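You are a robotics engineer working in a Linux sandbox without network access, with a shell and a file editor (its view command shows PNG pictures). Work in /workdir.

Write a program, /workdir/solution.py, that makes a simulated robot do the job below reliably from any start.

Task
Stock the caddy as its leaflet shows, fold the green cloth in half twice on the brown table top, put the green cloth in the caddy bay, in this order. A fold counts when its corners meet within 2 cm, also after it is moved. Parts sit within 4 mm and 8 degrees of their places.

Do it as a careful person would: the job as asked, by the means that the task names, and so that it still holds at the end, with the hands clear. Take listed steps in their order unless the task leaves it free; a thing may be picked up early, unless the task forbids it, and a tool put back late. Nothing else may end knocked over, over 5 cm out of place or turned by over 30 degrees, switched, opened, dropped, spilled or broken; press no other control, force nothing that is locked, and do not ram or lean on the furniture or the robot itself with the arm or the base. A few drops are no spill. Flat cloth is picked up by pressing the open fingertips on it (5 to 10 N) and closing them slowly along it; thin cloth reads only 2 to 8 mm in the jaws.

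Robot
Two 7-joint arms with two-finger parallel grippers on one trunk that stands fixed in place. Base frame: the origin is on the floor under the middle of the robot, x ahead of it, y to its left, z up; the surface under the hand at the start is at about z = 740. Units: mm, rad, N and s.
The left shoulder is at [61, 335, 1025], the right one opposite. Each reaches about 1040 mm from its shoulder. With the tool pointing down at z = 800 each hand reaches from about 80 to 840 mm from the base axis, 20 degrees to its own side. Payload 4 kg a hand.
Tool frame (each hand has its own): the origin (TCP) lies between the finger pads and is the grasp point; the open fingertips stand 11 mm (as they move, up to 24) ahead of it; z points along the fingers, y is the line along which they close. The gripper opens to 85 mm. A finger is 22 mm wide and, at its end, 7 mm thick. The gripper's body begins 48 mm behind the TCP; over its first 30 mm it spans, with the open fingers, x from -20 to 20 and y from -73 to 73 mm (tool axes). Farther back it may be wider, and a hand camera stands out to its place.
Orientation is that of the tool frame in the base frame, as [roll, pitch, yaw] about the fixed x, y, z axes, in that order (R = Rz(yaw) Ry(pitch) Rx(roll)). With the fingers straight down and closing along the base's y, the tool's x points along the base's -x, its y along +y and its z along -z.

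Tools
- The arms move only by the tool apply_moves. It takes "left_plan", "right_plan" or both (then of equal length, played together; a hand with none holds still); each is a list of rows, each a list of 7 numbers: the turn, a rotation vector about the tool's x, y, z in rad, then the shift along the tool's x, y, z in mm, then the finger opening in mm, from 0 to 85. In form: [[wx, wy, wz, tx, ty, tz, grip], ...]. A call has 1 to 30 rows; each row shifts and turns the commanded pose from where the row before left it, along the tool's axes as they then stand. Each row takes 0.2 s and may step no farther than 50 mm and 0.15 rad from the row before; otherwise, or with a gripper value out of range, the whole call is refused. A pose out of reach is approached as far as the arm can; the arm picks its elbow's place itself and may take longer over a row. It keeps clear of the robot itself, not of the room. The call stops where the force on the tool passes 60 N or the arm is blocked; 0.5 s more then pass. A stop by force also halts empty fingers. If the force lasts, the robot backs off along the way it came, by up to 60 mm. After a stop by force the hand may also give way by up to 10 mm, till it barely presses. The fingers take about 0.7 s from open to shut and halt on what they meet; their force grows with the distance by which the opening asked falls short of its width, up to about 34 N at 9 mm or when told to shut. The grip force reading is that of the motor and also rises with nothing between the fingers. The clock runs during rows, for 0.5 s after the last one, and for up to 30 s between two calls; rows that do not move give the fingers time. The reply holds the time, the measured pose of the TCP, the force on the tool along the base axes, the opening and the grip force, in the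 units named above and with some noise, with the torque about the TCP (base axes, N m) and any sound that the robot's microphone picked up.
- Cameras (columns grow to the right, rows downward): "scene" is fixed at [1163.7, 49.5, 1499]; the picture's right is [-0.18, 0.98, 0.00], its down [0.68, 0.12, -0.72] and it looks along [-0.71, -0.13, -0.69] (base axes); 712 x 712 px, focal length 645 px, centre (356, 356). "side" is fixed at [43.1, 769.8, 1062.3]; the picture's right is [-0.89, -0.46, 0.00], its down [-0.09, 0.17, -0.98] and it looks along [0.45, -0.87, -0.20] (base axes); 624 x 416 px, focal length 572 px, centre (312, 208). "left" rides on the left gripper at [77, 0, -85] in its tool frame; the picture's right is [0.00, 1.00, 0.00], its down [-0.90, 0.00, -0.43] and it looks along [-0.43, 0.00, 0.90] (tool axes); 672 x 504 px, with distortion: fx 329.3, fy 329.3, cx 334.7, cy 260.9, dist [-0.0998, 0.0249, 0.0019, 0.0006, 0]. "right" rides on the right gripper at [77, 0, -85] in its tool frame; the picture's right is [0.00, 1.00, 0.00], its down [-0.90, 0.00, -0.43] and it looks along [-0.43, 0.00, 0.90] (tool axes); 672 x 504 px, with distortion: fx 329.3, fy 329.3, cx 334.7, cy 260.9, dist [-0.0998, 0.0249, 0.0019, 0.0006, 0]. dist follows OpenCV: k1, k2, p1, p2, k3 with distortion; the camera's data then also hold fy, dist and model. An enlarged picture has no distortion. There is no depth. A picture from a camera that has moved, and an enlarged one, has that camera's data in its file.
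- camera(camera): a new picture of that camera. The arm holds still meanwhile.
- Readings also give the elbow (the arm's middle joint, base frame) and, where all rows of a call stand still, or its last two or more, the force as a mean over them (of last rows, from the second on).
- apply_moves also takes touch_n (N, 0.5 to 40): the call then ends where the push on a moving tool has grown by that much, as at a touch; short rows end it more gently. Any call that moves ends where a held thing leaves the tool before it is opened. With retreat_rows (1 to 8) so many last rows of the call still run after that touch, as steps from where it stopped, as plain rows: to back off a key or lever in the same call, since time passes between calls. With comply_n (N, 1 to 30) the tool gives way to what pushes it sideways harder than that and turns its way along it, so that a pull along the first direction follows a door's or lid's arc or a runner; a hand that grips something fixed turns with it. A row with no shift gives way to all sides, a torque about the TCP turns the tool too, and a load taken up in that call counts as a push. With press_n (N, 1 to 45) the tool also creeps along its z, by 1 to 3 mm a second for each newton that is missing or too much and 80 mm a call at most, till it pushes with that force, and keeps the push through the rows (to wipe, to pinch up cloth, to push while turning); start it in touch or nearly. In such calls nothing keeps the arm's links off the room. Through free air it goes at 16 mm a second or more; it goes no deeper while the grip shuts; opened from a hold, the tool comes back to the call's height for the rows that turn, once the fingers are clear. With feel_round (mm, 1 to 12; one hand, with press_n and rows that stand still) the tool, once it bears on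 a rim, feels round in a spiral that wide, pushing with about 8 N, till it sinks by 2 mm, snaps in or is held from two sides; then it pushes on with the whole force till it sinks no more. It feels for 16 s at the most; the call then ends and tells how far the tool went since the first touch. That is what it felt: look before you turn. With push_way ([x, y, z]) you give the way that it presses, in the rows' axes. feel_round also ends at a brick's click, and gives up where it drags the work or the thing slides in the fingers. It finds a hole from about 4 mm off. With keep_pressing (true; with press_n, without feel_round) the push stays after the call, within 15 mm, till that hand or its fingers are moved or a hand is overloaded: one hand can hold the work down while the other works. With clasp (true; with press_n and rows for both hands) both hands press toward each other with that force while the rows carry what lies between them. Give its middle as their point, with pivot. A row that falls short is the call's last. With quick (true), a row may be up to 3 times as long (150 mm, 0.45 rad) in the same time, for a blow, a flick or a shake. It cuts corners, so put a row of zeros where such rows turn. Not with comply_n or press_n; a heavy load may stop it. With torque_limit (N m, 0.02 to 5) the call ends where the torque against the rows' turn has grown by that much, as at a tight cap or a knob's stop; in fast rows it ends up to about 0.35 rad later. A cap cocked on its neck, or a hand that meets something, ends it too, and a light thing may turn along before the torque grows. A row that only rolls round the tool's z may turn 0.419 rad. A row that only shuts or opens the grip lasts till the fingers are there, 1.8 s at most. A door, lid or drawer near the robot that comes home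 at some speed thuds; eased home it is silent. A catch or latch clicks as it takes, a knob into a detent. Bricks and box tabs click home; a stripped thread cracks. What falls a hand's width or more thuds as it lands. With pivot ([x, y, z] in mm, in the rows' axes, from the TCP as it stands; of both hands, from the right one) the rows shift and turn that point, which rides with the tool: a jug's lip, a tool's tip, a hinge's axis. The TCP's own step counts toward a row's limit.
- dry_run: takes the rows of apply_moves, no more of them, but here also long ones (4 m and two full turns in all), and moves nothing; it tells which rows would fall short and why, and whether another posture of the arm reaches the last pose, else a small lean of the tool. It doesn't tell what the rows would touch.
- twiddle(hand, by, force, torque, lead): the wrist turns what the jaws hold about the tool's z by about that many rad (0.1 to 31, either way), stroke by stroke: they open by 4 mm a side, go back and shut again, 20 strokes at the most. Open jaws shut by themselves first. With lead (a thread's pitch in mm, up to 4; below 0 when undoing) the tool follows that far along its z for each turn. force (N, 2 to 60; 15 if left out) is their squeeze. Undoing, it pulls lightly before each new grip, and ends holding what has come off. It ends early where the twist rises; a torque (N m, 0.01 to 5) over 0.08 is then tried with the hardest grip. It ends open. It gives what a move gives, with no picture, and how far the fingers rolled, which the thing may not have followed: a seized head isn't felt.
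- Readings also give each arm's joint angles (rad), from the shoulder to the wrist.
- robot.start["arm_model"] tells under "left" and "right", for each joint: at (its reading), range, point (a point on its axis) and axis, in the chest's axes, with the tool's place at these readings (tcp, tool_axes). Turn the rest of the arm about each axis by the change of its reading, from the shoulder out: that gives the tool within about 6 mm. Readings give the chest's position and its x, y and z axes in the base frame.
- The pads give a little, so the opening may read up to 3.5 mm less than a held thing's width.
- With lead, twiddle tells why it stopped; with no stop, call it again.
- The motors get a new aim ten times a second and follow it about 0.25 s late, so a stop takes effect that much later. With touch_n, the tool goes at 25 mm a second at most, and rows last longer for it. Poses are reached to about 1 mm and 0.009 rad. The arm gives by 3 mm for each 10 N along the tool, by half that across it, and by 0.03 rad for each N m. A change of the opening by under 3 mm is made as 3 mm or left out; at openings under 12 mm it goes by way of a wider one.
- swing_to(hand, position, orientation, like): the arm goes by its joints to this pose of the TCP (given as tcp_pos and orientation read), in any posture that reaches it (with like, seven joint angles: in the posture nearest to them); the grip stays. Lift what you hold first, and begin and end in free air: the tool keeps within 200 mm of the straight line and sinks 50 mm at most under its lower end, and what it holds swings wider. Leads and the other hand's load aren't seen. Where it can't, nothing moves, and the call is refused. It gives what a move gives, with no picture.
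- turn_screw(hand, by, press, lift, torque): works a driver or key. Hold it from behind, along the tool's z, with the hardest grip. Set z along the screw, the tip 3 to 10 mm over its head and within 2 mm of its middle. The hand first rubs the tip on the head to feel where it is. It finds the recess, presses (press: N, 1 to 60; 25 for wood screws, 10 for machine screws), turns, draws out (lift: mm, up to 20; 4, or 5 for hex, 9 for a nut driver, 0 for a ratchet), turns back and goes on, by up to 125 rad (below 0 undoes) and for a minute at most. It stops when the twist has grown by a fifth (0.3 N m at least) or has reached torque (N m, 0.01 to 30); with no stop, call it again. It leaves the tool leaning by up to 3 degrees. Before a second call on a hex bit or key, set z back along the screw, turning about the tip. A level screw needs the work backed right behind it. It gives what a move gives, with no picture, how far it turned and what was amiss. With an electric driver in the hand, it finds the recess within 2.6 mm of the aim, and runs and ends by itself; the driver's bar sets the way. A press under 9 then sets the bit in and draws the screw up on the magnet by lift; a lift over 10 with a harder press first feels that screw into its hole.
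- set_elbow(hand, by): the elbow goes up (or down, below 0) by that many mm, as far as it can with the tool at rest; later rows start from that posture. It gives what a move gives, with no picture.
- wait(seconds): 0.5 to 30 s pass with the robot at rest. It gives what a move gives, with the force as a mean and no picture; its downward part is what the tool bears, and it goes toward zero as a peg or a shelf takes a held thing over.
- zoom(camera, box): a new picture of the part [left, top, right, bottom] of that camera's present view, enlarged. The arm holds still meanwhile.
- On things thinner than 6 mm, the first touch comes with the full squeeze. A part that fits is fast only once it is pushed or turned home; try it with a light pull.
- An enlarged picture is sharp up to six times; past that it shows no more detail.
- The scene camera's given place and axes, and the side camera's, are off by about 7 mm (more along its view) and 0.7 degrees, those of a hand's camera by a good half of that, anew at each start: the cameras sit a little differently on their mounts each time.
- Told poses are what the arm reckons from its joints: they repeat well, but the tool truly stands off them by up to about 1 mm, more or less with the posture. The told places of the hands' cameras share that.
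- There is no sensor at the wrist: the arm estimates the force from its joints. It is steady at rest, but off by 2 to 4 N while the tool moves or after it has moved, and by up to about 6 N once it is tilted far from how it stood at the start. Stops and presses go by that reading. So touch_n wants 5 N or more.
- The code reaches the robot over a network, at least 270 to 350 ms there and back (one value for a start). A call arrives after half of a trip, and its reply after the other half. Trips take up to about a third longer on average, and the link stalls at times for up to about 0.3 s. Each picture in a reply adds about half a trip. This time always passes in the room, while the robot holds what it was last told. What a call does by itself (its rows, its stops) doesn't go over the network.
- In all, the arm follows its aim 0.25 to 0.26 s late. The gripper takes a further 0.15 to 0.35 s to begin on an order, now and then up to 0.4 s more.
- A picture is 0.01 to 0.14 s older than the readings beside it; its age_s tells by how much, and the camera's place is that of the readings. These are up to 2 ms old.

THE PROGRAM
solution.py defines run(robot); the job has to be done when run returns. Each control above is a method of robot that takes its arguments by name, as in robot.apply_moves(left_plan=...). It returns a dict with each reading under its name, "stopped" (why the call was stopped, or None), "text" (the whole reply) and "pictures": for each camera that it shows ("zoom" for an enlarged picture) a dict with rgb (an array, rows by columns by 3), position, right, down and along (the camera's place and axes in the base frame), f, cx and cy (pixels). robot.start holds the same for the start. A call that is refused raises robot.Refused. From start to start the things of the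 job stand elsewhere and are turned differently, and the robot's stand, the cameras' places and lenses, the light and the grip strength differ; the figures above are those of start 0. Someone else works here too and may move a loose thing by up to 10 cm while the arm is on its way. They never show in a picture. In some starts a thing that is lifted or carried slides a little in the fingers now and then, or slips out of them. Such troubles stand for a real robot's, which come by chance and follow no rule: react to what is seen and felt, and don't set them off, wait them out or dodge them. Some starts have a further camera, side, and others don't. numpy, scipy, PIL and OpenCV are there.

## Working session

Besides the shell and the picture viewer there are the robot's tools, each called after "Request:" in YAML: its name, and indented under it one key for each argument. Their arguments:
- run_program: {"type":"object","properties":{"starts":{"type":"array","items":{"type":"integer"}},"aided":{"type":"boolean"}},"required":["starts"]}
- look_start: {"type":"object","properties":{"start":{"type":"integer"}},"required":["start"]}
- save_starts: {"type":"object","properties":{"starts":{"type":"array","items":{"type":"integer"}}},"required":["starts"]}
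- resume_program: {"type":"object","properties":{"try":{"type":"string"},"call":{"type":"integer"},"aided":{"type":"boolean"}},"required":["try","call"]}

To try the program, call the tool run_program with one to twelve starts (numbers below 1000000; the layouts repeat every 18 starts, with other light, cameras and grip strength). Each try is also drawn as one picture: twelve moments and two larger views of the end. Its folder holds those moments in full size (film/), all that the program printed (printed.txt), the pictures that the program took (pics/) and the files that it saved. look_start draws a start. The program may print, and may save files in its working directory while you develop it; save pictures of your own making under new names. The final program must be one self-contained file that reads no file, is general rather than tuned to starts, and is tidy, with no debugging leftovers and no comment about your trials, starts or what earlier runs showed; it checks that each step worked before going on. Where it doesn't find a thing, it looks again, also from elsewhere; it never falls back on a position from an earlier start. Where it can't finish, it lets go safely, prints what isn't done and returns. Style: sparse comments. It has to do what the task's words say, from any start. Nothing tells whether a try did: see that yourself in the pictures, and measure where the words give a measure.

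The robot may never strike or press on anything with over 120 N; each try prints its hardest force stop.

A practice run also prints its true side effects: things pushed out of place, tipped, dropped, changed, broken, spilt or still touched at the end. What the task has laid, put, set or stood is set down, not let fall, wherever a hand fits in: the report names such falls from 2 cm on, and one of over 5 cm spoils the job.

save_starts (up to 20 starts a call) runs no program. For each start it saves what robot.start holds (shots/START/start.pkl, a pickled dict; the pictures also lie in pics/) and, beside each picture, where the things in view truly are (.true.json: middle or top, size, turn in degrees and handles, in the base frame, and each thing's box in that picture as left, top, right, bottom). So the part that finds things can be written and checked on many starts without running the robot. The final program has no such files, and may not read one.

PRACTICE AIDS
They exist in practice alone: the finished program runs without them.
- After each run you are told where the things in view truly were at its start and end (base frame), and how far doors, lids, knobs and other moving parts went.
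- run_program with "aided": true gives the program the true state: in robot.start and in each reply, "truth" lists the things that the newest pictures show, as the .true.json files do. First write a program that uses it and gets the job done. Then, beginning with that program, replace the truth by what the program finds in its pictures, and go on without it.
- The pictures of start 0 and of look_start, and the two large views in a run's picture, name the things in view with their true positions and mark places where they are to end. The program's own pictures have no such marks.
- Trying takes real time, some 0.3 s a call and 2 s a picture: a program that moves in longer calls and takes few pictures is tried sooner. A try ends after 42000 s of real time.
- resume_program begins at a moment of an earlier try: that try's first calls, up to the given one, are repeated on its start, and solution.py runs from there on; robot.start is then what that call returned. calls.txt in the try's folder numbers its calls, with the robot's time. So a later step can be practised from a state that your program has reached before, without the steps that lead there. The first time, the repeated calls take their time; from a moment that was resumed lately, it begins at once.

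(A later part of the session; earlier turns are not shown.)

Request:
run_program:
  starts: [72,74,76,78,80,82,83,88,75,77,86,81]
  aided: true

```text
start 72: the program ran to its end; ended at 258 s after 145 calls; force stops 0; side effects: none; picture: runs/015_start72/film.png
truly, at the start (base frame, mm): blue caddy middle [570.0, -308.0, 773.0], turned -90.0 degrees; filler tub middle [717.0, -26.0, 761.0], turned 116.0 degrees; roller sleeve middle [703.0, -115.0, 778.0], turned -26.0 degrees; stain bottle middle [401.0, -156.0, 773.0], turned 150.0 degrees; green cloth middle [547.0, 122.0, 741.0], its own corners [[386.0, -67.0, 741.0], [691.0, -67.0, 741.0], [699.0, 298.0, 741.0], [394.0, 298.0, 741.0]], 100% lying open; brown table top top [680.0, 225.0, 740.0], turned -90.0 degrees; caddy bay top [605.0, -308.0, 746.0], turned -90.0 degrees; white mailer right inner wall middle [490.0, 387.0, 741.0], turned to 0.0 degrees (shut 90.0, open 0.0)
truly, at the end (base frame, mm): blue caddy middle [570.0, -308.0, 773.0], turned -90.0 degrees; filler tub middle [612.0, -298.0, 770.0], turned -61.0 degrees; roller sleeve middle [703.0, -115.0, 778.0], turned -26.0 degrees; stain bottle middle [401.0, -156.0, 773.0], turned 150.0 degrees; green cloth middle [547.0, 122.0, 741.0], its own corners [[386.0, -67.0, 741.0], [691.0, -67.0, 741.0], [699.0, 298.0, 741.0], [394.0, 298.0, 741.0]], 100% lying open; brown table top top [680.0, 225.0, 740.0], turned -90.0 degrees; caddy bay top [605.0, -308.0, 746.0], turned -90.0 degrees; white mailer right front ear middle [405.0, 460.0, 741.0], turned to -0.0 degrees (shut 90.0, open 0.0); white mailer front wall middle [404.0, 570.0, 741.0], turned to 0.0 degrees (shut 90.0, open 0.0); white mailer right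 outer wall middle [490.0, 452.0, 741.0], turned to -0.0 degrees (shut 90.0, open 0.0); white mailer right wall top middle [490.0, 419.0, 741.0], turned to 0.0 degrees (shut 90.0, open 0.0); white mailer middle [490.0, 570.0, 741.0], turned -90.0 degrees; white mailer right inner wall middle [490.0, 387.0, 741.0], turned to 0.0 degrees (shut 90.0, open 0.0); leaflet middle [870.0, -93.0, 873.0], turned -91.0 degrees; white mailer right back ear middle [574.0, 460.0, 741.0], turned to 0.0 degrees (shut 90.0, open 0.0); white mailer back wall middle [576.0, 570.0, 741.0], turned to -0.0 degrees (shut 90.0, open 0.0)
truly, parts that move: white mailer right inner wall turns from 90 (shut) to 0 (open) degrees: 0 at the start, 0 to 0 on the way, 0 at the end; white mailer right front ear turns from 90 (shut) to 0 (open) degrees: -0 at the start, -0 to -0 on the way, -0 at the end; white mailer front wall turns from 90 (shut) to 0 (open) degrees: 0 at the start, 0 to 0 on the way, 0 at the end; white mailer right outer wall turns from 90 (shut) to 0 (open) degrees: -0 at the start, -0 to -0 on the way, -0 at the end; white mailer right wall top turns from 90 (shut) to 0 (open) degrees: 0 at the start, 0 to 0 on the way, 0 at the end; white mailer right back ear turns from 90 (shut) to 0 (open) degrees: 0 at the start, 0 to 0 on the way, 0 at the end; white mailer back wall turns from 90 (shut) to 0 (open) degrees: -0 at the start, -0 to -0 on the way, -0 at the end; white mailer left back ear turns from 90 (shut) to 0 (open) degrees: 0 at the start, 0 to 0 on the way, 0 at the end

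start 74: the program ran to its end; ended at 248 s after 126 calls; force stops 0; side effects: wiping cloth is still touched; picture: runs/015_start74/film.png
truly, at the start (base frame, mm): blue caddy middle [559.0, -338.0, 773.0], turned 87.0 degrees; filler tub middle [486.0, -115.0, 761.0], turned -24.0 degrees; roller sleeve middle [725.0, -141.0, 778.0], turned 81.0 degrees; stain bottle middle [561.0, -146.0, 773.0], turned -150.0 degrees; green cloth middle [531.0, 128.0, 741.0], its own corners [[332.0, -22.0, 741.0], [630.0, -87.0, 741.0], [716.0, 267.0, 741.0], [418.0, 332.0, 741.0]], 100% lying open; brown table top top [680.0, 225.0, 740.0], turned -90.0 degrees; caddy bay top [524.0, -336.0, 746.0], turned 87.0 degrees; white mailer right inner wall middle [490.0, 387.0, 741.0], turned to 0.0 degrees (shut 90.0, open 0.0)
truly, at the end (base frame, mm): blue caddy middle [559.0, -338.0, 773.0], turned 87.0 degrees; filler tub middle [683.0, -406.0, 767.0], turned 92.0 degrees; roller sleeve middle [687.0, -339.0, 800.0], turned 24.0 degrees; stain bottle middle [690.0, -283.0, 779.0], turned 101.0 degrees; green cloth middle [528.0, 23.0, 744.0], its own corners [[587.0, -165.0, 741.0], [564.0, -153.0, 765.0], [612.0, 195.0, 743.0], [612.0, 187.0, 742.0]], 53% lying open; brown table top top [680.0, 225.0, 740.0], turned -90.0 degrees; caddy bay top [524.0, -336.0, 746.0], turned 87.0 degrees; leaflet middle [874.0, -209.0, 873.0], turned -86.0 degrees
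truly, parts that move: white mailer right inner wall turns from 90 (shut) to 0 (open) degrees: 0 at the start, 0 to 0 on the way, 0 at the end; white mailer right front ear turns from 90 (shut) to 0 (open) degrees: -0 at the start, -0 to -0 on the way, -0 at the end; white mailer front wall turns from 90 (shut) to 0 (open) degrees: 0 at the start, 0 to 0 on the way, 0 at the end; white mailer right outer wall turns from 90 (shut) to 0 (open) degrees: -0 at the start, -0 to -0 on the way, -0 at the end; white mailer right wall top turns from 90 (shut) to 0 (open) degrees: 0 at the start, 0 to 0 on the way, 0 at the end; white mailer right back ear turns from 90 (shut) to 0 (open) degrees: 0 at the start, 0 to 0 on the way, 0 at the end; white mailer left front ear turns from 90 (shut) to 0 (open) degrees: -0 at the start, -0 to -0 on the way, -0 at the end; white mailer back wall turns from 90 (shut) to 0 (open) degrees: -0 at the start, -0 to -0 on the way, -0 at the end

start 76: the program ran to its end; ended at 202 s after 104 calls; force stops 0; side effects: wiping cloth is still touched; picture: runs/015_start76/film.png
truly, at the start (base frame, mm): blue caddy middle [513.0, -364.0, 773.0], turned -91.0 degrees; filler tub middle [706.0, -125.0, 761.0], turned 80.0 degrees; roller sleeve middle [653.0, -205.0, 778.0], turned -27.0 degrees; stain bottle middle [496.0, -170.0, 773.0], turned 81.0 degrees; green cloth middle [586.0, 98.0, 741.0], its own corners [[415.0, -83.0, 741.0], [719.0, -98.0, 741.0], [746.0, 266.0, 741.0], [441.0, 281.0, 741.0]], 100% lying open; brown table top top [680.0, 175.0, 740.0], turned -90.0 degrees; caddy bay top [548.0, -364.0, 746.0], turned -91.0 degrees; white mailer right inner wall middle [490.0, 337.0, 741.0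], turned to 0.0 degrees (shut 90.0, open 0.0)
truly, at the end (base frame, mm): blue caddy middle [513.0, -364.0, 773.0], turned -91.0 degrees; filler tub middle [387.0, -302.0, 767.0], turned 174.0 degrees; roller sleeve middle [386.0, -368.0, 800.0], turned -155.0 degrees; stain bottle middle [385.0, -424.0, 779.0], turned 154.0 degrees; green cloth middle [527.0, -6.0, 745.0], its own corners [[590.0, -200.0, 741.0], [551.0, -150.0, 746.0], [604.0, 167.0, 743.0], [604.0, 160.0, 742.0]], 52% lying open; brown table top top [680.0, 175.0, 740.0], turned -90.0 degrees; caddy bay top [548.0, -364.0, 746.0], turned -91.0 degrees; leaflet middle [877.0, -108.0, 873.0], turned -96.0 degrees
truly, parts that move: white mailer right inner wall turns from 90 (shut) to 0 (open) degrees: 0 at the start, 0 to 0 on the way, 0 at the end; white mailer front wall turns from 90 (shut) to 0 (open) degrees: 0 at the start, 0 to 0 on the way, 0 at the end; white mailer right front ear turns from 90 (shut) to 0 (open) degrees: -0 at the start, -0 to -0 on the way, -0 at the end; white mailer right outer wall turns from 90 (shut) to 0 (open) degrees: -0 at the start, -0 to -0 on the way, -0 at the end; white mailer right wall top turns from 90 (shut) to 0 (open) degrees: 0 at the start, 0 to 0 on the way, 0 at the end; white mailer left outer wall turns from 90 (shut) to 0 (open) degrees: -0 at the start, -0 to -0 on the way, -0 at the end; white mailer back wall turns from 90 (shut) to 0 (open) degrees: -0 at the start, -0 to -0 on the way, -0 at the end; white mailer right back ear turns from 90 (shut) to 0 (open) degrees: 0 at the start, 0 to 0 on the way, 0 at the end

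start 78: the program ran to its end; ended at 383 s after 227 calls; force stops 0; side effects: none; picture: runs/015_start78/film.png
truly, at the start (base frame, mm): blue caddy middle [521.0, -358.0, 773.0], turned -84.0 degrees; filler tub middle [379.0, -185.0, 761.0], turned -3.0 degrees; roller sleeve middle [668.0, -192.0, 778.0], turned 33.0 degrees; stain bottle middle [540.0, -196.0, 773.0], turned -97.0 degrees; green cloth middle [526.0, 93.0, 741.0], its own corners [[371.0, -101.0, 741.0], [676.0, -91.0, 741.0], [672.0, 274.0, 741.0], [367.0, 264.0, 741.0]], 100% lying open; brown table top top [680.0, 175.0, 740.0], turned -90.0 degrees; caddy bay top [556.0, -354.0, 746.0], turned -84.0 degrees; white mailer right inner wall middle [490.0, 337.0, 741.0], turned to 0.0 degrees (shut 90.0, open 0.0); white mailer right wall top middle [490.0, 369.0, 741.0], turned to 0.0 degrees (shut 90.0, open 0.0); leaflet middle [855.0, -109.0, 873.0], turned -98.0 degrees; white mailer right outer wall middle [490.0, 402.0, 741.0], turned to -0.0 degrees (shut 90.0, open 0.0); white mailer right back ear middle [575.0, 410.0, 741.0], turned to 0.0 degrees (shut 90.0, open 0.0); white mailer right front ear middle [405.0, 410.0, 741.0], turned to -0.0 degrees (shut 90.0, open 0.0); white mailer right lid wing middle [661.0, 422.0, 741.0], turned to 0.0 degrees (shut 90.0, open 0.0)
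truly, at the end (base frame, mm): blue caddy middle [522.0, -345.0, 773.0], turned -82.0 degrees; filler tub middle [388.0, -303.0, 767.0], turned 30.0 degrees; roller sleeve middle [396.0, -369.0, 800.0], turned -109.0 degrees; stain bottle middle [525.0, -209.0, 754.0], turned -1.0 degrees; green cloth middle [526.0, 93.0, 741.0], its own corners [[371.0, -101.0, 741.0], [676.0, -91.0, 741.0], [672.0, 274.0, 741.0], [367.0, 264.0, 741.0]], 100% lying open; brown table top top [680.0, 175.0, 740.0], turned -90.0 degrees; caddy bay top [556.0, -340.0, 746.0], turned -82.0 degrees; white mailer front wall middle [404.0, 520.0, 741.0], turned to 0.0 degrees (shut 90.0, open 0.0); white mailer right front ear middle [405.0, 410.0, 741.0], turned to -0.0 degrees (shut 90.0, open 0.0); white mailer middle [490.0, 520.0, 741.0], turned -90.0 degrees; white mailer right outer wall middle [490.0, 402.0, 741.0], turned to -0.0 degrees (shut 90.0, open 0.0); white mailer left front ear middle [405.0, 630.0, 741.0], turned to -0.0 degrees (shut 90.0, open 0.0); white mailer right wall top middle [490.0, 369.0, 741.0], turned to 0.0 degrees (shut 90.0, open 0.0); white mailer right inner wall middle [490.0, 337.0, 741.0], turned to 0.0 degrees (shut 90.0, open 0.0); white mailer left outer wall middle [490.0, 638.0, 741.0], turned to -0.0 degrees (shut 90.0, open 0.0); white mailer back wall middle [576.0, 520.0, 741.0], turned to -0.0 degrees (shut 90.0, open 0.0)
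truly, parts that move: white mailer right inner wall turns from 90 (shut) to 0 (open) degrees: 0 at the start, 0 to 0 on the way, 0 at the end; white mailer right wall top turns from 90 (shut) to 0 (open) degrees: 0 at the start, 0 to 0 on the way, 0 at the end; white mailer right outer wall turns from 90 (shut) to 0 (open) degrees: -0 at the start, -0 to -0 on the way, -0 at the end; white mailer right back ear turns from 90 (shut) to 0 (open) degrees: 0 at the start, 0 to 0 on the way, 0 at the end; white mailer right front ear turns from 90 (shut) to 0 (open) degrees: -0 at the start, -0 to -0 on the way, -0 at the end; white mailer right lid wing turns from 90 (shut) to 0 (open) degrees: 0 at the start, 0 to 0 on the way, 0 at the end; white mailer front wall turns from 90 (shut) to 0 (open) degrees: 0 at the start, 0 to 0 on the way, 0 at the end; white mailer left front ear turns from 90 (shut) to 0 (open) degrees: -0 at the start, -0 to -0 on the way, -0 at the end

start 80: the program ran to its end; ended at 272 s after 145 calls; force stops 0; side effects: wiping cloth is still touched; picture: runs/015_start80/film.png
truly, at the start (base frame, mm): blue caddy middle [557.0, -333.0, 773.0], turned -90.0 degrees; filler tub middle [455.0, -171.0, 761.0], turned -71.0 degrees; roller sleeve middle [569.0, -161.0, 778.0], turned -18.0 degrees; stain bottle middle [690.0, -114.0, 773.0], turned -45.0 degrees; green cloth middle [534.0, 130.0, 741.0], its own corners [[397.0, -77.0, 741.0], [700.0, -40.0, 741.0], [663.0, 323.0, 741.0], [361.0, 286.0, 741.0]], 100% lying open; brown table top top [680.0, 225.0, 740.0], turned -90.0 degrees; caddy bay top [592.0, -333.0, 746.0], turned -90.0 degrees; white mailer right inner wall middle [490.0, 387.0, 741.0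], turned to 0.0 degrees (shut 90.0, open 0.0); white mailer right wall top middle [490.0, 419.0, 741.0], turned to 0.0 degrees (shut 90.0, open 0.0); leaflet middle [844.0, -114.0, 873.0], turned -90.0 degrees; white mailer right outer wall middle [490.0, 452.0, 741.0], turned to -0.0 degrees (shut 90.0, open 0.0); white mailer right back ear middle [574.0, 460.0, 741.0], turned to 0.0 degrees (shut 90.0, open 0.0)
truly, at the end (base frame, mm): blue caddy middle [557.0, -333.0, 773.0], turned -90.0 degrees; filler tub middle [429.0, -273.0, 767.0], turned -162.0 degrees; roller sleeve middle [429.0, -339.0, 800.0], turned 144.0 degrees; stain bottle middle [429.0, -396.0, 779.0], turned -90.0 degrees; green cloth middle [567.0, 48.0, 746.0], its own corners [[636.0, -92.0, 781.0], [635.0, -96.0, 784.0], [641.0, 220.0, 744.0], [641.0, 212.0, 743.0]], 48% lying open; brown table top top [680.0, 225.0, 740.0], turned -90.0 degrees; caddy bay top [592.0, -333.0, 746.0], turned -90.0 degrees; leaflet middle [844.0, -114.0, 873.0], turned -90.0 degrees
truly, parts that move: white mailer right inner wall turns from 90 (shut) to 0 (open) degrees: 0 at the start, 0 to 0 on the way, 0 at the end; white mailer right wall top turns from 90 (shut) to 0 (open) degrees: 0 at the start, 0 to 0 on the way, 0 at the end; white mailer right outer wall turns from 90 (shut) to 0 (open) degrees: -0 at the start, -0 to -0 on the way, -0 at the end; white mailer right back ear turns from 90 (shut) to 0 (open) degrees: 0 at the start, 0 to 0 on the way, 0 at the end; white mailer right front ear turns from 90 (shut) to 0 (open) degrees: -0 at the start, -0 to -0 on the way, -0 at the end; white mailer front wall turns from 90 (shut) to 0 (open) degrees: 0 at the start, 0 to 0 on the way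, 0 at the end; white mailer left front ear turns from 90 (shut) to 0 (open) degrees: -0 at the start, -0 to -0 on the way, -0 at the end; white mailer back wall turns from 90 (shut) to 0 (open) degrees: -0 at the start, -0 to -0 on the way, -0 at the end

start 82: the program ran to its end; ended at 180 s after 83 calls; force stops 0; side effects: wiping cloth is still touched; picture: runs/015_start82/film.png
truly, at the start (base frame, mm): blue caddy middle [553.0, -318.0, 773.0], turned -89.0 degrees; filler tub middle [372.0, -129.0, 761.0], turned 5.0 degrees; roller sleeve middle [582.0, -113.0, 778.0], turned -75.0 degrees; stain bottle middle [433.0, -138.0, 773.0], turned -106.0 degrees; green cloth middle [544.0, 156.0, 741.0], its own corners [[371.0, -24.0, 741.0], [676.0, -41.0, 741.0], [705.0, 323.0, 741.0], [400.0, 340.0, 741.0]], 100% lying open; brown table top top [680.0, 225.0, 740.0], turned -90.0 degrees; caddy bay top [588.0, -318.0, 746.0], turned -89.0 degrees; white mailer right inner wall middle [490.0, 387.0, 741.0], turned to 0.0 degrees (shut 90.0, open 0.0)
truly, at the end (base frame, mm): blue caddy middle [553.0, -318.0, 773.0], turned -89.0 degrees; filler tub middle [425.0, -261.0, 767.0], turned -53.0 degrees; roller sleeve middle [425.0, -328.0, 800.0], turned -106.0 degrees; stain bottle middle [427.0, -384.0, 779.0], turned -45.0 degrees; green cloth middle [560.0, 51.0, 756.0], its own corners [[623.0, -43.0, 818.0], [603.0, -36.0, 855.0], [631.0, 214.0, 744.0], [630.0, 205.0, 743.0]], 41% lying open; brown table top top [680.0, 225.0, 740.0], turned -90.0 degrees; caddy bay top [588.0, -317.0, 746.0], turned -89.0 degrees; leaflet middle [871.0, -110.0, 873.0], turned -82.0 degrees; white mailer right inner wall middle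 [490.0, 387.0, 741.0], turned to 0.0 degrees (shut 90.0, open 0.0)
truly, parts that move: white mailer right inner wall turns from 90 (shut) to 0 (open) degrees: 0 at the start, 0 to 0 on the way, 0 at the end; white mailer right front ear turns from 90 (shut) to 0 (open) degrees: -0 at the start, -0 to -0 on the way, -0 at the end; white mailer front wall turns from 90 (shut) to 0 (open) degrees: 0 at the start, 0 to 0 on the way, 0 at the end; white mailer right outer wall turns from 90 (shut) to 0 (open) degrees: -0 at the start, -0 to -0 on the way, -0 at the end; white mailer right wall top turns from 90 (shut) to 0 (open) degrees: 0 at the start, 0 to 0 on the way, 0 at the end; white mailer right back ear turns from 90 (shut) to 0 (open) degrees: 0 at the start, 0 to 0 on the way, 0 at the end; white mailer left front ear turns from 90 (shut) to 0 (open) degrees: -0 at the start, -0 to -0 on the way, -0 at the end; white mailer back wall turns from 90 (shut) to 0 (open) degrees: -0 at the start, -0 to -0 on the way, -0 at the end

start 83: the program ran to its end; ended at 301 s after 163 calls; force stops 0; side effects: wiping cloth is still touched; picture: runs/015_start83/film.png
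truly, at the start (base frame, mm): blue caddy middle [550.0, -361.0, 773.0], turned -89.0 degrees; filler tub middle [467.0, -206.0, 761.0], turned -88.0 degrees; roller sleeve middle [606.0, -198.0, 778.0], turned -101.0 degrees; stain bottle middle [399.0, -214.0, 773.0], turned 140.0 degrees; green cloth middle [550.0, 95.0, 741.0], its own corners [[423.0, -119.0, 741.0], [724.0, -67.0, 741.0], [670.0, 294.0, 741.0], [369.0, 242.0, 741.0]], 100% lying open; brown table top top [680.0, 175.0, 740.0], turned -90.0 degrees; caddy bay top [585.0, -360.0, 746.0], turned -89.0 degrees; white mailer right inner wall middle [490.0, 337.0, 741.0], turned to 0.0 degrees (shut 90.0, open 0.0)
truly, at the end (base frame, mm): blue caddy middle [550.0, -361.0, 773.0], turned -89.0 degrees; filler tub middle [421.0, -304.0, 767.0], turned -177.0 degrees; roller sleeve middle [422.0, -370.0, 800.0], turned -107.0 degrees; stain bottle middle [424.0, -427.0, 779.0], turned -138.0 degrees; green cloth middle [539.0, 11.0, 746.0], its own corners [[610.0, -181.0, 742.0], [590.0, -134.0, 761.0], [610.0, 187.0, 744.0], [608.0, 181.0, 742.0]], 52% lying open; brown table top top [680.0, 175.0, 740.0], turned -90.0 degrees; caddy bay top [585.0, -360.0, 746.0], turned -89.0 degrees; leaflet middle [874.0, -163.0, 873.0], turned -93.0 degrees
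truly, parts that move: white mailer right inner wall turns from 90 (shut) to 0 (open) degrees: 0 at the start, 0 to 0 on the way, 0 at the end; white mailer front wall turns from 90 (shut) to 0 (open) degrees: 0 at the start, 0 to 0 on the way, 0 at the end; white mailer right front ear turns from 90 (shut) to 0 (open) degrees: -0 at the start, -0 to -0 on the way, -0 at the end; white mailer right outer wall turns from 90 (shut) to 0 (open) degrees: -0 at the start, -0 to -0 on the way, -0 at the end; white mailer left front ear turns from 90 (shut) to 0 (open) degrees: -0 at the start, -0 to -0 on the way, -0 at the end; white mailer right wall top turns from 90 (shut) to 0 (open) degrees: 0 at the start, 0 to 0 on the way, 0 at the end; white mailer left outer wall turns from 90 (shut) to 0 (open) degrees: -0 at the start, -0 to -0 on the way, -0 at the end; white mailer back wall turns from 90 (shut) to 0 (open) degrees: -0 at the start, -0 to -0 on the way, -0 at the end

start 88: the program ran to its end; ended at 420 s after 235 calls; force stops 0; side effects: none; picture: runs/015_start88/film.png
truly, at the start (base frame, mm): blue caddy middle [568.0, -298.0, 773.0], turned -94.0 degrees; filler tub middle [510.0, -130.0, 761.0], turned 78.0 degrees; roller sleeve middle [750.0, -70.0, 778.0], turned -169.0 degrees; stain bottle middle [730.0, -134.0, 773.0], turned -177.0 degrees; green cloth middle [586.0, 166.0, 741.0], its own corners [[452.0, -43.0, 741.0], [754.0, -1.0, 741.0], [712.0, 361.0, 741.0], [411.0, 318.0, 741.0]], 100% lying open; brown table top top [730.0, 225.0, 740.0], turned -90.0 degrees; caddy bay top [603.0, -301.0, 746.0], turned -94.0 degrees; white mailer right inner wall middle [540.0, 387.0, 741.0], turned to 0.0 degrees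 (shut 90.0, open 0.0); white mailer right wall top middle [540.0, 419.0, 741.0], turned to 0.0 degrees (shut 90.0, open 0.0); white mailer right front ear middle [455.0, 460.0, 741.0], turned to -0.0 degrees (shut 90.0, open 0.0); white mailer right outer wall middle [540.0, 452.0, 741.0], turned to -0.0 degrees (shut 90.0, open 0.0)
truly, at the end (base frame, mm): blue caddy middle [568.0, -298.0, 773.0], turned -94.0 degrees; filler tub middle [445.0, -231.0, 767.0], turned -76.0 degrees; roller sleeve middle [605.0, -301.0, 784.0], turned -36.0 degrees; stain bottle middle [730.0, -134.0, 773.0], turned -177.0 degrees; green cloth middle [586.0, 166.0, 741.0], its own corners [[452.0, -43.0, 741.0], [754.0, -1.0, 741.0], [712.0, 361.0, 741.0], [411.0, 318.0, 741.0]], 100% lying open; brown table top top [730.0, 225.0, 740.0], turned -90.0 degrees; caddy bay top [603.0, -301.0, 746.0], turned -94.0 degrees; white mailer right front ear middle [455.0, 460.0, 741.0], turned to -0.0 degrees (shut 90.0, open 0.0); white mailer front wall middle [454.0, 570.0, 741.0], turned to 0.0 degrees (shut 90.0, open 0.0); white mailer right outer wall middle [540.0, 452.0, 741.0], turned to -0.0 degrees (shut 90.0, open 0.0); leaflet middle [916.0, -173.0, 873.0], turned -86.0 degrees; white mailer right wall top middle [540.0, 419.0, 741.0], turned to 0.0 degrees (shut 90.0, open 0.0); white mailer middle [540.0, 570.0, 741.0], turned -90.0 degrees; white mailer right inner wall middle [540.0, 387.0, 741.0], turned to 0.0 degrees (shut 90.0, open 0.0); white mailer left front ear middle [455.0, 680.0, 741.0], turned to -0.0 degrees (shut 90.0, open 0.0); white mailer right back ear middle [624.0, 460.0, 741.0], turned to 0.0 degrees (shut 90.0, open 0.0)
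truly, parts that move: white mailer right inner wall turns from 90 (shut) to 0 (open) degrees: 0 at the start, 0 to 0 on the way, 0 at the end; white mailer right wall top turns from 90 (shut) to 0 (open) degrees: 0 at the start, 0 to 0 on the way, 0 at the end; white mailer right front ear turns from 90 (shut) to 0 (open) degrees: -0 at the start, -0 to -0 on the way, -0 at the end; white mailer right outer wall turns from 90 (shut) to 0 (open) degrees: -0 at the start, -0 to -0 on the way, -0 at the end; white mailer front wall turns from 90 (shut) to 0 (open) degrees: 0 at the start, 0 to 0 on the way, 0 at the end; white mailer left front ear turns from 90 (shut) to 0 (open) degrees: -0 at the start, -0 to -0 on the way, -0 at the end; white mailer right back ear turns from 90 (shut) to 0 (open) degrees: 0 at the start, 0 to 0 on the way, 0 at the end; white mailer back wall turns from 90 (shut) to 0 (open) degrees: -0 at the start, -0 to -0 on the way, -0 at the end

start 75: the program ran to its end; ended at 177 s after 85 calls; force stops 0; side effects: wiping cloth is still touched; picture: runs/015_start75/film.png
truly, at the start (base frame, mm): blue caddy middle [586.0, -272.0, 773.0], turned 98.0 degrees; filler tub middle [480.0, -79.0, 761.0], turned -69.0 degrees; roller sleeve middle [788.0, -63.0, 778.0], turned -115.0 degrees; stain bottle middle [580.0, -102.0, 773.0], turned 115.0 degrees; green cloth middle [553.0, 152.0, 741.0], its own corners [[400.0, -44.0, 741.0], [705.0, -30.0, 741.0], [697.0, 334.0, 741.0], [393.0, 321.0, 741.0]], 100% lying open; brown table top top [730.0, 275.0, 740.0], turned -90.0 degrees; caddy bay top [551.0, -276.0, 746.0], turned 98.0 degrees; white mailer right inner wall middle [540.0, 437.0, 741.0],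 turned to 0.0 degrees (shut 90.0, open 0.0); white mailer right wall top middle [540.0, 469.0, 741.0], turned to 0.0 degrees (shut 90.0, open 0.0)
truly, at the end (base frame, mm): blue caddy middle [586.0, -272.0, 773.0], turned 98.0 degrees; filler tub middle [721.0, -314.0, 767.0], turned 43.0 degrees; roller sleeve middle [710.0, -249.0, 800.0], turned 165.0 degrees; stain bottle middle [703.0, -193.0, 779.0], turned 2.0 degrees; green cloth middle [497.0, 76.0, 744.0], its own corners [[587.0, -105.0, 741.0], [558.0, -70.0, 742.0], [548.0, 261.0, 743.0], [548.0, 253.0, 742.0]], 52% lying open; brown table top top [730.0, 275.0, 740.0], turned -90.0 degrees; caddy bay top [551.0, -276.0, 746.0], turned 98.0 degrees; leaflet middle [940.0, -41.0, 873.0], turned -88.0 degrees
truly, parts that move: white mailer right inner wall turns from 90 (shut) to 0 (open) degrees: 0 at the start, 0 to 0 on the way, 0 at the end; white mailer right wall top turns from 90 (shut) to 0 (open) degrees: 0 at the start, 0 to 0 on the way, 0 at the end; white mailer right front ear turns from 90 (shut) to 0 (open) degrees: -0 at the start, -0 to -0 on the way, -0 at the end; white mailer front wall turns from 90 (shut) to 0 (open) degrees: 0 at the start, 0 to 0 on the way, 0 at the end; white mailer right outer wall turns from 90 (shut) to 0 (open) degrees: -0 at the start, -0 to -0 on the way, -0 at the end; white mailer right back ear turns from 90 (shut) to 0 (open) degrees: 0 at the start, 0 to 0 on the way, 0 at the end; white mailer left front ear turns from 90 (shut) to 0 (open) degrees: -0 at the start, -0 to -0 on the way, -0 at the end; white mailer back wall turns from 90 (shut) to 0 (open) degrees: -0 at the start, -0 to -0 on the way, -0 at the end

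start 77: the program ran to its end; ended at 190 s after 88 calls; force stops 0; side effects: none; picture: runs/015_start77/film.png
truly, at the start (base frame, mm): blue caddy middle [610.0, -221.0, 773.0], turned -94.0 degrees; filler tub middle [632.0, -48.0, 761.0], turned -83.0 degrees; roller sleeve middle [514.0, -35.0, 778.0], turned -174.0 degrees; stain bottle middle [711.0, -20.0, 773.0], turned -94.0 degrees; green cloth middle [572.0, 241.0, 741.0], its own corners [[412.0, 51.0, 741.0], [717.0, 53.0, 741.0], [723.0, 418.0, 741.0], [418.0, 415.0, 741.0]], 100% lying open; brown table top top [730.0, 325.0, 740.0], turned -90.0 degrees; caddy bay top [645.0, -223.0, 746.0], turned -94.0 degrees; white mailer right inner wall middle [540.0, 487.0, 741.0], turned to 0.0 degrees (shut 90.0, open 0.0); white mailer right wall top middle [540.0, 519.0, 741.0], turned to 0.0 degrees (shut 90.0, open 0.0); white mailer right outer wall middle [540.0, 552.0, 741.0], turned to -0.0 degrees (shut 90.0, open 0.0)
truly, at the end (base frame, mm): blue caddy middle [610.0, -221.0, 773.0], turned -94.0 degrees; filler tub middle [486.0, -154.0, 767.0], turned -163.0 degrees; roller sleeve middle [482.0, -219.0, 800.0], turned 174.0 degrees; stain bottle middle [479.0, -274.0, 779.0], turned -60.0 degrees; green cloth middle [583.0, 112.0, 743.0], its own corners [[641.0, -75.0, 742.0], [632.0, -36.0, 744.0], [670.0, 280.0, 744.0], [669.0, 273.0, 743.0]], 52% lying open; brown table top top [730.0, 325.0, 740.0], turned -90.0 degrees; caddy bay top [645.0, -223.0, 746.0], turned -94.0 degrees; leaflet middle [905.0, 70.0, 873.0], turned -91.0 degrees
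truly, parts that move: white mailer right inner wall turns from 90 (shut) to 0 (open) degrees: 0 at the start, 0 to 0 on the way, 0 at the end; white mailer right wall top turns from 90 (shut) to 0 (open) degrees: 0 at the start, 0 to 0 on the way, 0 at the end; white mailer right outer wall turns from 90 (shut) to 0 (open) degrees: -0 at the start, -0 to -0 on the way, -0 at the end; white mailer right front ear turns from 90 (shut) to 0 (open) degrees: -0 at the start, -0 to -0 on the way, -0 at the end; white mailer front wall turns from 90 (shut) to 0 (open) degrees: 0 at the start, 0 to 0 on the way, 0 at the end; white mailer right back ear turns from 90 (shut) to 0 (open) degrees: 0 at the start, 0 to 0 on the way, 0 at the end; white mailer left front ear turns from 90 (shut) to 0 (open) degrees: -0 at the start, -0 to -0 on the way, -0 at the end; white mailer back wall turns from 90 (shut) to 0 (open) degrees: -0 at the start, -0 to -0 on the way, -0 at the end

start 86: the program ran to its end; ended at 169 s after 85 calls; force stops 0; side effects: wiping cloth is still touched; picture: runs/015_start86/film.png
truly, at the start (base frame, mm): blue caddy middle [668.0, -265.0, 773.0], turned -90.0 degrees; filler tub middle [498.0, -110.0, 761.0], turned -163.0 degrees; roller sleeve middle [829.0, -106.0, 778.0], turned -6.0 degrees; stain bottle middle [622.0, -122.0, 773.0], turned 12.0 degrees; green cloth middle [609.0, 202.0, 741.0], its own corners [[465.0, 0.0, 741.0], [769.0, 27.0, 741.0], [745.0, 391.0, 741.0], [441.0, 364.0, 741.0]], 100% lying open; brown table top top [780.0, 275.0, 740.0], turned -90.0 degrees; caddy bay top [703.0, -266.0, 746.0], turned -90.0 degrees; white mailer right inner wall middle [590.0, 437.0, 741.0],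 turned to 0.0 degrees (shut 90.0, open 0.0); white mailer right wall top middle [590.0, 469.0, 741.0], turned to 0.0 degrees (shut 90.0, open 0.0); white mailer right front ear middle [505.0, 510.0, 741.0], turned to -0.0 degrees (shut 90.0, open 0.0); white mailer right outer wall middle [590.0, 502.0, 741.0], turned to -0.0 degrees (shut 90.0, open 0.0); white mailer right back ear middle [674.0, 510.0, 741.0], turned to 0.0 degrees (shut 90.0, open 0.0)
truly, at the end (base frame, mm): blue caddy middle [668.0, -265.0, 773.0], turned -90.0 degrees; filler tub middle [541.0, -205.0, 767.0], turned 91.0 degrees; roller sleeve middle [539.0, -271.0, 800.0], turned -5.0 degrees; stain bottle middle [540.0, -327.0, 779.0], turned 27.0 degrees; green cloth middle [597.0, 94.0, 744.0], its own corners [[664.0, -93.0, 741.0], [637.0, -73.0, 756.0], [672.0, 269.0, 743.0], [672.0, 261.0, 742.0]], 51% lying open; brown table top top [780.0, 275.0, 740.0], turned -90.0 degrees; caddy bay top [703.0, -266.0, 746.0], turned -90.0 degrees; leaflet middle [983.0, -131.0, 873.0], turned -85.0 degrees
truly, parts that move: white mailer right inner wall turns from 90 (shut) to 0 (open) degrees: 0 at the start, 0 to 0 on the way, 0 at the end; white mailer right wall top turns from 90 (shut) to 0 (open) degrees: 0 at the start, 0 to 0 on the way, 0 at the end; white mailer right front ear turns from 90 (shut) to 0 (open) degrees: -0 at the start, -0 to -0 on the way, -0 at the end; white mailer right outer wall turns from 90 (shut) to 0 (open) degrees: -0 at the start, -0 to -0 on the way, -0 at the end; white mailer right back ear turns from 90 (shut) to 0 (open) degrees: 0 at the start, 0 to 0 on the way, 0 at the end; white mailer front wall turns from 90 (shut) to 0 (open) degrees: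 0 at the start, 0 to 0 on the way, 0 at the end; white mailer left front ear turns from 90 (shut) to 0 (open) degrees: -0 at the start, -0 to -0 on the way, -0 at the end; white mailer back wall turns from 90 (shut) to 0 (open) degrees: -0 at the start, -0 to -0 on the way, -0 at the end

start 81: the program ran to its end; ended at 166 s after 83 calls; force stops 0; side effects: wiping cloth is still touched; picture: runs/015_start81/film.png
truly, at the start (base frame, mm): blue caddy middle [604.0, -321.0, 773.0], turned -92.0 degrees; filler tub middle [782.0, -122.0, 761.0], turned 38.0 degrees; roller sleeve middle [479.0, -118.0, 778.0], turned 3.0 degrees; stain bottle middle [594.0, -117.0, 773.0], turned 131.0 degrees; green cloth middle [594.0, 123.0, 741.0], its own corners [[485.0, -100.0, 741.0], [780.0, -24.0, 741.0], [697.0, 331.0, 741.0], [402.0, 255.0, 741.0]], 100% lying open; brown table top top [730.0, 225.0, 740.0], turned -90.0 degrees; caddy bay top [639.0, -322.0, 746.0], turned -92.0 degrees; white mailer right inner wall middle [540.0, 387.0, 741.0], turned to 0.0 degrees (shut 90.0, open 0.0)
truly, at the end (base frame, mm): blue caddy middle [604.0, -321.0, 773.0], turned -92.0 degrees; filler tub middle [478.0, -256.0, 767.0], turned -9.0 degrees; roller sleeve middle [475.0, -323.0, 800.0], turned -30.0 degrees; stain bottle middle [474.0, -378.0, 779.0], turned -156.0 degrees; green cloth middle [583.0, 69.0, 758.0], its own corners [[629.0, -24.0, 837.0], [625.0, -41.0, 843.0], [665.0, 226.0, 744.0], [664.0, 218.0, 742.0]], 41% lying open; brown table top top [730.0, 225.0, 740.0], turned -90.0 degrees; caddy bay top [639.0, -322.0, 746.0], turned -92.0 degrees; leaflet middle [939.0, -76.0, 873.0], turned -87.0 degrees; white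 mailer right inner wall middle [540.0, 387.0, 741.0], turned to 0.0 degrees (shut 90.0, open 0.0)
truly, parts that move: white mailer right inner wall turns from 90 (shut) to 0 (open) degrees: 0 at the start, 0 to 0 on the way, 0 at the end; white mailer right front ear turns from 90 (shut) to 0 (open) degrees: -0 at the start, -0 to -0 on the way, -0 at the end; white mailer front wall turns from 90 (shut) to 0 (open) degrees: 0 at the start, 0 to 0 on the way, 0 at the end; white mailer right outer wall turns from 90 (shut) to 0 (open) degrees: -0 at the start, -0 to -0 on the way, -0 at the end; white mailer right wall top turns from 90 (shut) to 0 (open) degrees: 0 at the start, 0 to 0 on the way, 0 at the end; white mailer left front ear turns from 90 (shut) to 0 (open) degrees: -0 at the start, -0 to -0 on the way, -0 at the end; white mailer right back ear turns from 90 (shut) to 0 (open) degrees: 0 at the start, 0 to 0 on the way, 0 at the end; white mailer left outer wall turns from 90 (shut) to 0 (open) degrees: -0 at the start, -0 to -0 on the way, -0 at the end
```

```bash
cd /workdir; for s in 74 76 80 82 83 75 77 86 81; do echo == $s; sed -n '/^fold1/,$p' runs/015_start$s/log.txt | grep -vE "^ +(File|~|\^|arm|for|raise|return|sheet|middle|self)|^<|^$|^strip|^STOP|^pinched" | cut -c1-175 | sed -E 's/\] \[[ 0-9]*\].*//; s/, \[[0-9]+, [0-9]+, 74[0-9]\], \[[0-9]+, [0-9]+, 74[0-9]\]//'; done
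```

```text
== 74
fold1 [[589, -177, 741], [589, -167, 743]
  flap 145.16798988417955 old 136.00426744677904
pinch left [ 532.9 -136.5  765.6] F [-0.3 -2.1  9.2] w 1.7 38.7
Tc28 [[588, -164, 741], [592, -42, 825]
SHORT [ 532.  -144.3  772.8    3.1   -0.    -0.6   -0.     0. ] time_s: 247.2
left_tcp_pos: [533.8, -120.3, 797.8]
left_orientation: [-2.761, -0.006, -0.058]
left_contact_force: [-0.1, 0.4, 1.2]
left_moment: [-0.23, -0.06, -0.13]
left_grip_width: 1.7
left_finger_force: 38.0
left_joint angles: [0.876, 1.461, -0.105, 0.072, 0.377, 1.883, -0.778]
left_elbow: [331.9, 12.2, 1072.0]
left hand out of reach, approached as far as the arm can: row 4 (row 4: joint 4 at its end (1 is at the shoulder); short by 4.0 mm and 0.017 rad)
right_tcp_pos: [380.6, -479.5, 1020.1]
right_orientation: [3.134, -0.002, 0.002]
right_contact_force: [0.1, 0.2, 0.6]
right_moment: [0.08, 0.01, 0.01]
right_grip_width: 85.3
right_finger_force: 0.2
right_joint angles: [-0.222, 0.136, 0.246, 1.801, -0.03, 1.203, 0.478]
right_elbow: [116.1, -347.9, 1441.1]
left joints allow a turn about the tool's z of: [3.84, -2.269]
chest position: [-0.0, -0.0, 1024.7]
chest axes: [[1.0, 0.0, 0.0], [0.0, 1.0, 0.0], [0.0, 0.0, 1.0]]
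ERR Mishap('the left hand fell short of a pose') Traceback (most recent call last):
== 76
fold1 [[594, -206, 741], [594, -197, 743]
  flap 144.86776494692467 old 135.7977806807981
pinch left [ 534.1 -162.7  766.4] F [ 1.3 -0.1  9.8] w 2.0 23.7
Tb28 [[590, -200, 741], [548, -118, 783]
SHORT [ 532.9 -173.8  772.8    3.1   -0.    -0.6   -0.     0. ] time_s: 200.4
left_tcp_pos: [533.6, -137.5, 807.1]
left_orientation: [-2.84, -0.004, -0.025]
left_contact_force: [2.8, 0.7, 3.0]
left_moment: [-0.22, 0.4, 0.11]
left_grip_width: 2.0
left_finger_force: 24.0
left_joint angles: [0.869, 1.454, -0.152, 0.031, 0.363, 1.876, -0.808]
left_elbow: [334.1, 15.1, 1075.0]
left hand out of reach, approached as far as the arm can: row 4 (row 4: joint 4 at its end (1 is at the shoulder); short by 19.0 mm and 0.105 rad)
right_tcp_pos: [381.2, -479.9, 1020.2]
right_orientation: [3.142, 0.0, 0.0]
right_contact_force: [1.7, -1.3, 0.5]
right_moment: [0.07, 0.23, 0.17]
right_grip_width: 85.1
right_finger_force: 0.1
right_joint angles: [-1.248, 0.276, -1.012, 1.766, 0.246, 1.237, 0.169]
right_elbow: [86.9, -436.0, 1430.9]
left joints allow a turn about the tool's z of: [3.84, -2.094]
chest position: [0.0, 0.1, 1024.8]
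chest axes: [[1.0, 0.0, 0.0], [0.0, 1.0, 0.0], [0.0, 0.0, 1.0]]
ERR Mishap('the left hand fell short of a pose') Traceback (most recent call last):
== 80
fold1 [[637, -154, 741], [637, -144, 743]
  flap 145.3063207577397 old 136.0558356122718
pinch left [ 577.7 -123.6  766. ] F [ 0.3 -2.9  9.2] w 10.0 1.3
Td28 [[636, -48, 822], [636, -49, 828]
SHORT [ 577.2 -122.7  772.8    3.1   -0.    -0.6   -0.     0. ] time_s: 270.6
left_tcp_pos: [577.3, -89.5, 804.1]
left_orientation: [-2.819, 0.0, -0.007]
left_contact_force: [0.9, 1.8, -0.8]
left_moment: [-0.3, 0.21, 0.05]
left_grip_width: 2.4
left_finger_force: 7.9
left_joint angles: [0.785, 1.454, -0.017, 0.04, 0.258, 1.869, -0.733]
left_elbow: [359.0, 37.9, 1073.9]
left hand out of reach, approached as far as the arm can: row 4 (row 4: joint 4 at its end (1 is at the shoulder); short by 15.0 mm and 0.07 rad)
right_tcp_pos: [379.0, -480.1, 1018.2]
right_orientation: [-3.14, -0.002, -0.003]
right_contact_force: [-1.1, 0.4, -0.6]
right_moment: [-0.18, -0.26, -0.01]
right_grip_width: 85.3
right_finger_force: 0.1
right_joint angles: [-0.541, 0.145, -0.11, 1.796, 0.014, 1.201, 0.424]
right_elbow: [108.9, -366.0, 1440.9]
left joints allow a turn about the tool's z of: [3.665, -2.269]
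chest position: [-0.1, 0.0, 1024.9]
chest axes: [[1.0, 0.0, 0.0], [0.0, 1.0, 0.0], [0.0, 0.0, 1.0]]
ERR Mishap('the left hand fell short of a pose') Traceback (most recent call last):
== 82
fold1 [[636, -158, 741], [637, -148, 743]
  flap 145.80107809261824 old 136.25139706923477
pinch left [ 575.2 -122.3  765.6] F [-2.4 -6.2 22.4] w 4.9 5.7
SHORT [572.7 -48.9 849.    3.2  -0.    0.    0.    0. ] time_s: 178.7
left_tcp_pos: [571.9, -41.8, 832.1]
left_orientation: [-3.122, 0.014, 0.015]
left_contact_force: [0.1, -0.9, -2.3]
left_moment: [0.07, 0.0, 0.15]
left_grip_width: 3.5
left_finger_force: 3.2
left_joint angles: [0.529, 0.993, -0.251, 0.977, 0.23, 1.218, -0.77]
left_elbow: [366.9, 157.0, 1255.9]
right_tcp_pos: [379.8, -479.4, 1020.6]
right_orientation: [3.142, 0.002, 0.003]
right_contact_force: [0.2, -0.2, 0.4]
right_moment: [0.12, 0.01, -0.07]
right_grip_width: 85.3
right_finger_force: 0.1
right_joint angles: [-0.525, 0.145, -0.098, 1.787, 0.016, 1.211, 0.424]
right_elbow: [109.0, -365.0, 1441.1]
left joints allow a turn about the tool's z of: [4.189, -2.618]
chest position: [-0.0, -0.1, 1024.8]
chest axes: [[1.0, 0.0, 0.0], [0.0, 1.0, 0.0], [0.0, 0.0, 1.0]]
ERR Mishap('the left hand fell short of a pose') Traceback (most recent call last):
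== 83
fold1 [[613, -179, 741], [614, -170, 743]
  flap 145.33397159386217 old 135.74931141309574
pinch left [ 551.8 -141.7  765.4] F [-1.7 -1.6  9.4] w 4.0 7.5
Ta28 [[610, -181, 742], [587, -99, 806]
SHORT [ 550.7 -150.7  772.8    3.2    0.    -0.6   -0.     0. ] time_s: 300.1
left_tcp_pos: [550.3, -116.9, 804.9]
left_orientation: [-2.826, -0.005, 0.012]
left_contact_force: [-1.7, 0.0, 3.2]
left_moment: [-0.31, 0.0, -0.03]
left_grip_width: 1.9
left_finger_force: 34.1
left_joint angles: [0.833, 1.456, -0.136, 0.037, 0.358, 1.88, -0.808]
left_elbow: [344.9, 23.9, 1074.0]
left hand out of reach, approached as far as the arm can: row 4 (row 4: joint 4 at its end (1 is at the shoulder); short by 16.0 mm and 0.087 rad)
right_tcp_pos: [378.6, -480.5, 1019.2]
right_orientation: [-3.138, 0.0, -0.004]
right_contact_force: [0.9, -1.8, 2.6]
right_moment: [0.28, 0.37, -0.16]
right_grip_width: 85.1
right_finger_force: 0.0
right_joint angles: [-0.876, 0.175, -0.503, 1.782, 0.087, 1.21, 0.346]
right_elbow: [99.8, -387.9, 1440.0]
left joints allow a turn about the tool's z of: [3.84, -2.269]
chest position: [0.1, -0.1, 1024.9]
chest axes: [[1.0, 0.0, 0.0], [0.0, 1.0, 0.0], [0.0, 0.0, 1.0]]
ERR Mishap('the left hand fell short of a pose') Traceback (most recent call last):
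== 75
fold1 [[593, -110, 741], [593, -100, 743]
  flap 144.9735485747523 old 135.59193756265554
pinch left [526.8 -78.4 766.3] F [ 0.2 -1.6  9.4] w 6.5 18.3
Tb28 [[587, -103, 741], [534, -43, 794]
SHORT [527.2 -87.9 772.8   3.3   0.1  -0.6  -0.    0. ] time_s: 175.5
left_tcp_pos: [526.0, -75.6, 785.6]
left_orientation: [-2.649, -0.006, 0.127]
left_contact_force: [-0.9, 1.5, 0.0]
left_moment: [-0.12, -0.06, 0.27]
left_grip_width: 2.4
left_finger_force: 7.2
left_joint angles: [0.852, 1.468, 0.059, 0.133, 0.234, 1.941, -0.922]
left_elbow: [340.0, 18.1, 1068.1]
left hand out of reach, approached as far as the arm can: row 6 (row 6: the arm is stretched; short by 15.0 mm and 0.087 rad)
right_tcp_pos: [380.8, -479.8, 1020.1]
right_orientation: [3.138, 0.0, 0.002]
right_contact_force: [-0.2, -1.7, -0.5]
right_moment: [0.33, -0.16, 0.04]
right_grip_width: 84.7
right_finger_force: 0.0
right_joint angles: [-0.361, 0.141, 0.087, 1.794, -0.009, 1.206, 0.454]
right_elbow: [114.0, -356.0, 1441.0]
left joints allow a turn about the tool's z of: [4.014, -2.094]
chest position: [0.2, -0.1, 1024.7]
chest axes: [[1.0, 0.0, 0.0], [0.0, 1.0, 0.0], [0.0, 0.0, 1.0]]
ERR Mishap('the left hand fell short of a pose') Traceback (most recent call last):
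== 77
fold1 [[640, -85, 741], [640, -75, 743]
  flap 126.99408901674758 old 136.03915646841375
pinch left [586.6 -23.1 766.4] F [-1.6 -2.5 10.7] w 4.4 6.4
Ttop [[641, -72, 742], [637, 15, 799]
SHORT [579.1 -80.  876.4   3.1  -0.1  -0.6   0.   20. ] time_s: 189.0
left_tcp_pos: [583.1, -30.3, 772.5]
left_orientation: [-2.55, -0.005, -0.084]
left_contact_force: [1.6, -1.2, -1.2]
left_moment: [0.3, 0.36, -0.1]
left_grip_width: 19.5
left_finger_force: 0.0
left_joint angles: [0.846, 1.552, 1.827, 0.042, -1.351, 1.97, -0.62]
left_elbow: [348.9, 23.9, 1026.0]
left hand out of reach, approached as far as the arm can: row 1 (row 1: joint 4 at its end (1 is at the shoulder); short by 15.0 mm and 0.0 rad)
right_tcp_pos: [379.3, -479.1, 1019.7]
right_orientation: [-3.141, -0.002, 0.0]
right_contact_force: [0.7, 0.0, 0.0]
right_moment: [0.07, 0.12, 0.04]
right_grip_width: 85.3
right_finger_force: 0.1
right_joint angles: [-0.134, 0.136, 0.353, 1.806, -0.051, 1.206, 0.503]
right_elbow: [118.0, -343.9, 1440.9]
left joints allow a turn about the tool's z of: [3.665, -2.443]
chest position: [0.1, 0.1, 1025.0]
chest axes: [[1.0, 0.0, 0.0], [0.0, 1.0, 0.0], [0.0, 0.0, 1.0]]
ERR Mishap('the left hand fell short of a pose') Traceback (most recent call last):
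== 86
fold1 [[667, -105, 741], [668, -95, 742]
  flap 145.89532763191005 old 135.95987116235742
pinch left [604.7 -68.8 764.9] F [ 0.5 -2.7  9.1] w 2.5 9.5
Td28 [[664, -93, 741], [639, -34, 817]
SHORT [603.3 -75.1 772.8   3.1  -0.   -0.6  -0.    0. ] time_s: 168.4
left_tcp_pos: [603.3, -50.4, 795.9]
left_orientation: [-2.758, -0.005, -0.023]
left_contact_force: [0.7, 0.2, -0.6]
left_moment: [-0.06, 0.07, 0.13]
left_grip_width: 1.9
left_finger_force: 7.0
left_joint angles: [0.74, 1.482, -0.155, 0.031, 0.456, 1.874, -0.668]
left_elbow: [373.0, 50.9, 1063.1]
left hand out of reach, approached as far as the arm can: row 4 (row 4: joint 4 at its end (1 is at the shoulder); short by 3.0 mm and 0.017 rad)
right_tcp_pos: [381.6, -480.8, 1018.7]
right_orientation: [-3.138, 0.0, 0.0]
right_contact_force: [-0.5, -1.0, -0.9]
right_moment: [0.37, -0.03, 0.06]
right_grip_width: 85.2
right_finger_force: 0.1
right_joint angles: [-0.229, 0.145, 0.251, 1.796, -0.042, 1.208, 0.492]
right_elbow: [119.8, -350.1, 1441.0]
left joints allow a turn about the tool's z of: [3.665, -2.269]
chest position: [0.0, 0.1, 1024.7]
chest axes: [[1.0, 0.0, 0.0], [0.0, 1.0, 0.0], [0.0, 0.0, 1.0]]
ERR Mishap('the left hand fell short of a pose') Traceback (most recent call last):
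== 81
fold1 [[648, -141, 741], [649, -132, 742]
  flap 145.4633752430467 old 135.81525289490378
pinch left [ 590.9 -103.5  765.1] F [-0.9 -5.9 21.1] w 4.8 6.2
SHORT [591.  -31.  849.    3.1   0.    0.    0.    0. ] time_s: 164.9
left_tcp_pos: [589.3, -25.1, 832.5]
left_orientation: [-3.121, 0.017, -0.047]
left_contact_force: [-0.1, -0.5, 1.0]
left_moment: [0.1, -0.22, 0.02]
left_grip_width: 2.9
left_finger_force: 37.4
left_joint angles: [0.443, 1.028, -0.393, 0.937, 0.358, 1.258, -0.731]
left_elbow: [386.9, 181.0, 1244.0]
right_tcp_pos: [378.9, -478.3, 1020.1]
right_orientation: [3.138, -0.002, -0.003]
right_contact_force: [1.1, 0.8, 1.4]
right_moment: [-0.32, 0.53, 0.0]
right_grip_width: 85.1
right_finger_force: 0.1
right_joint angles: [-0.623, 0.145, -0.215, 1.792, 0.037, 1.204, 0.394]
right_elbow: [104.8, -369.0, 1441.2]
left joints allow a turn about the tool's z of: [4.014, -2.793]
chest position: [0.0, -0.0, 1024.8]
chest axes: [[1.0, 0.0, 0.0], [0.0, 1.0, 0.0], [0.0, 0.0, 1.0]]
ERR Mishap('the left hand fell short of a pose') Traceback (most recent call last):
```

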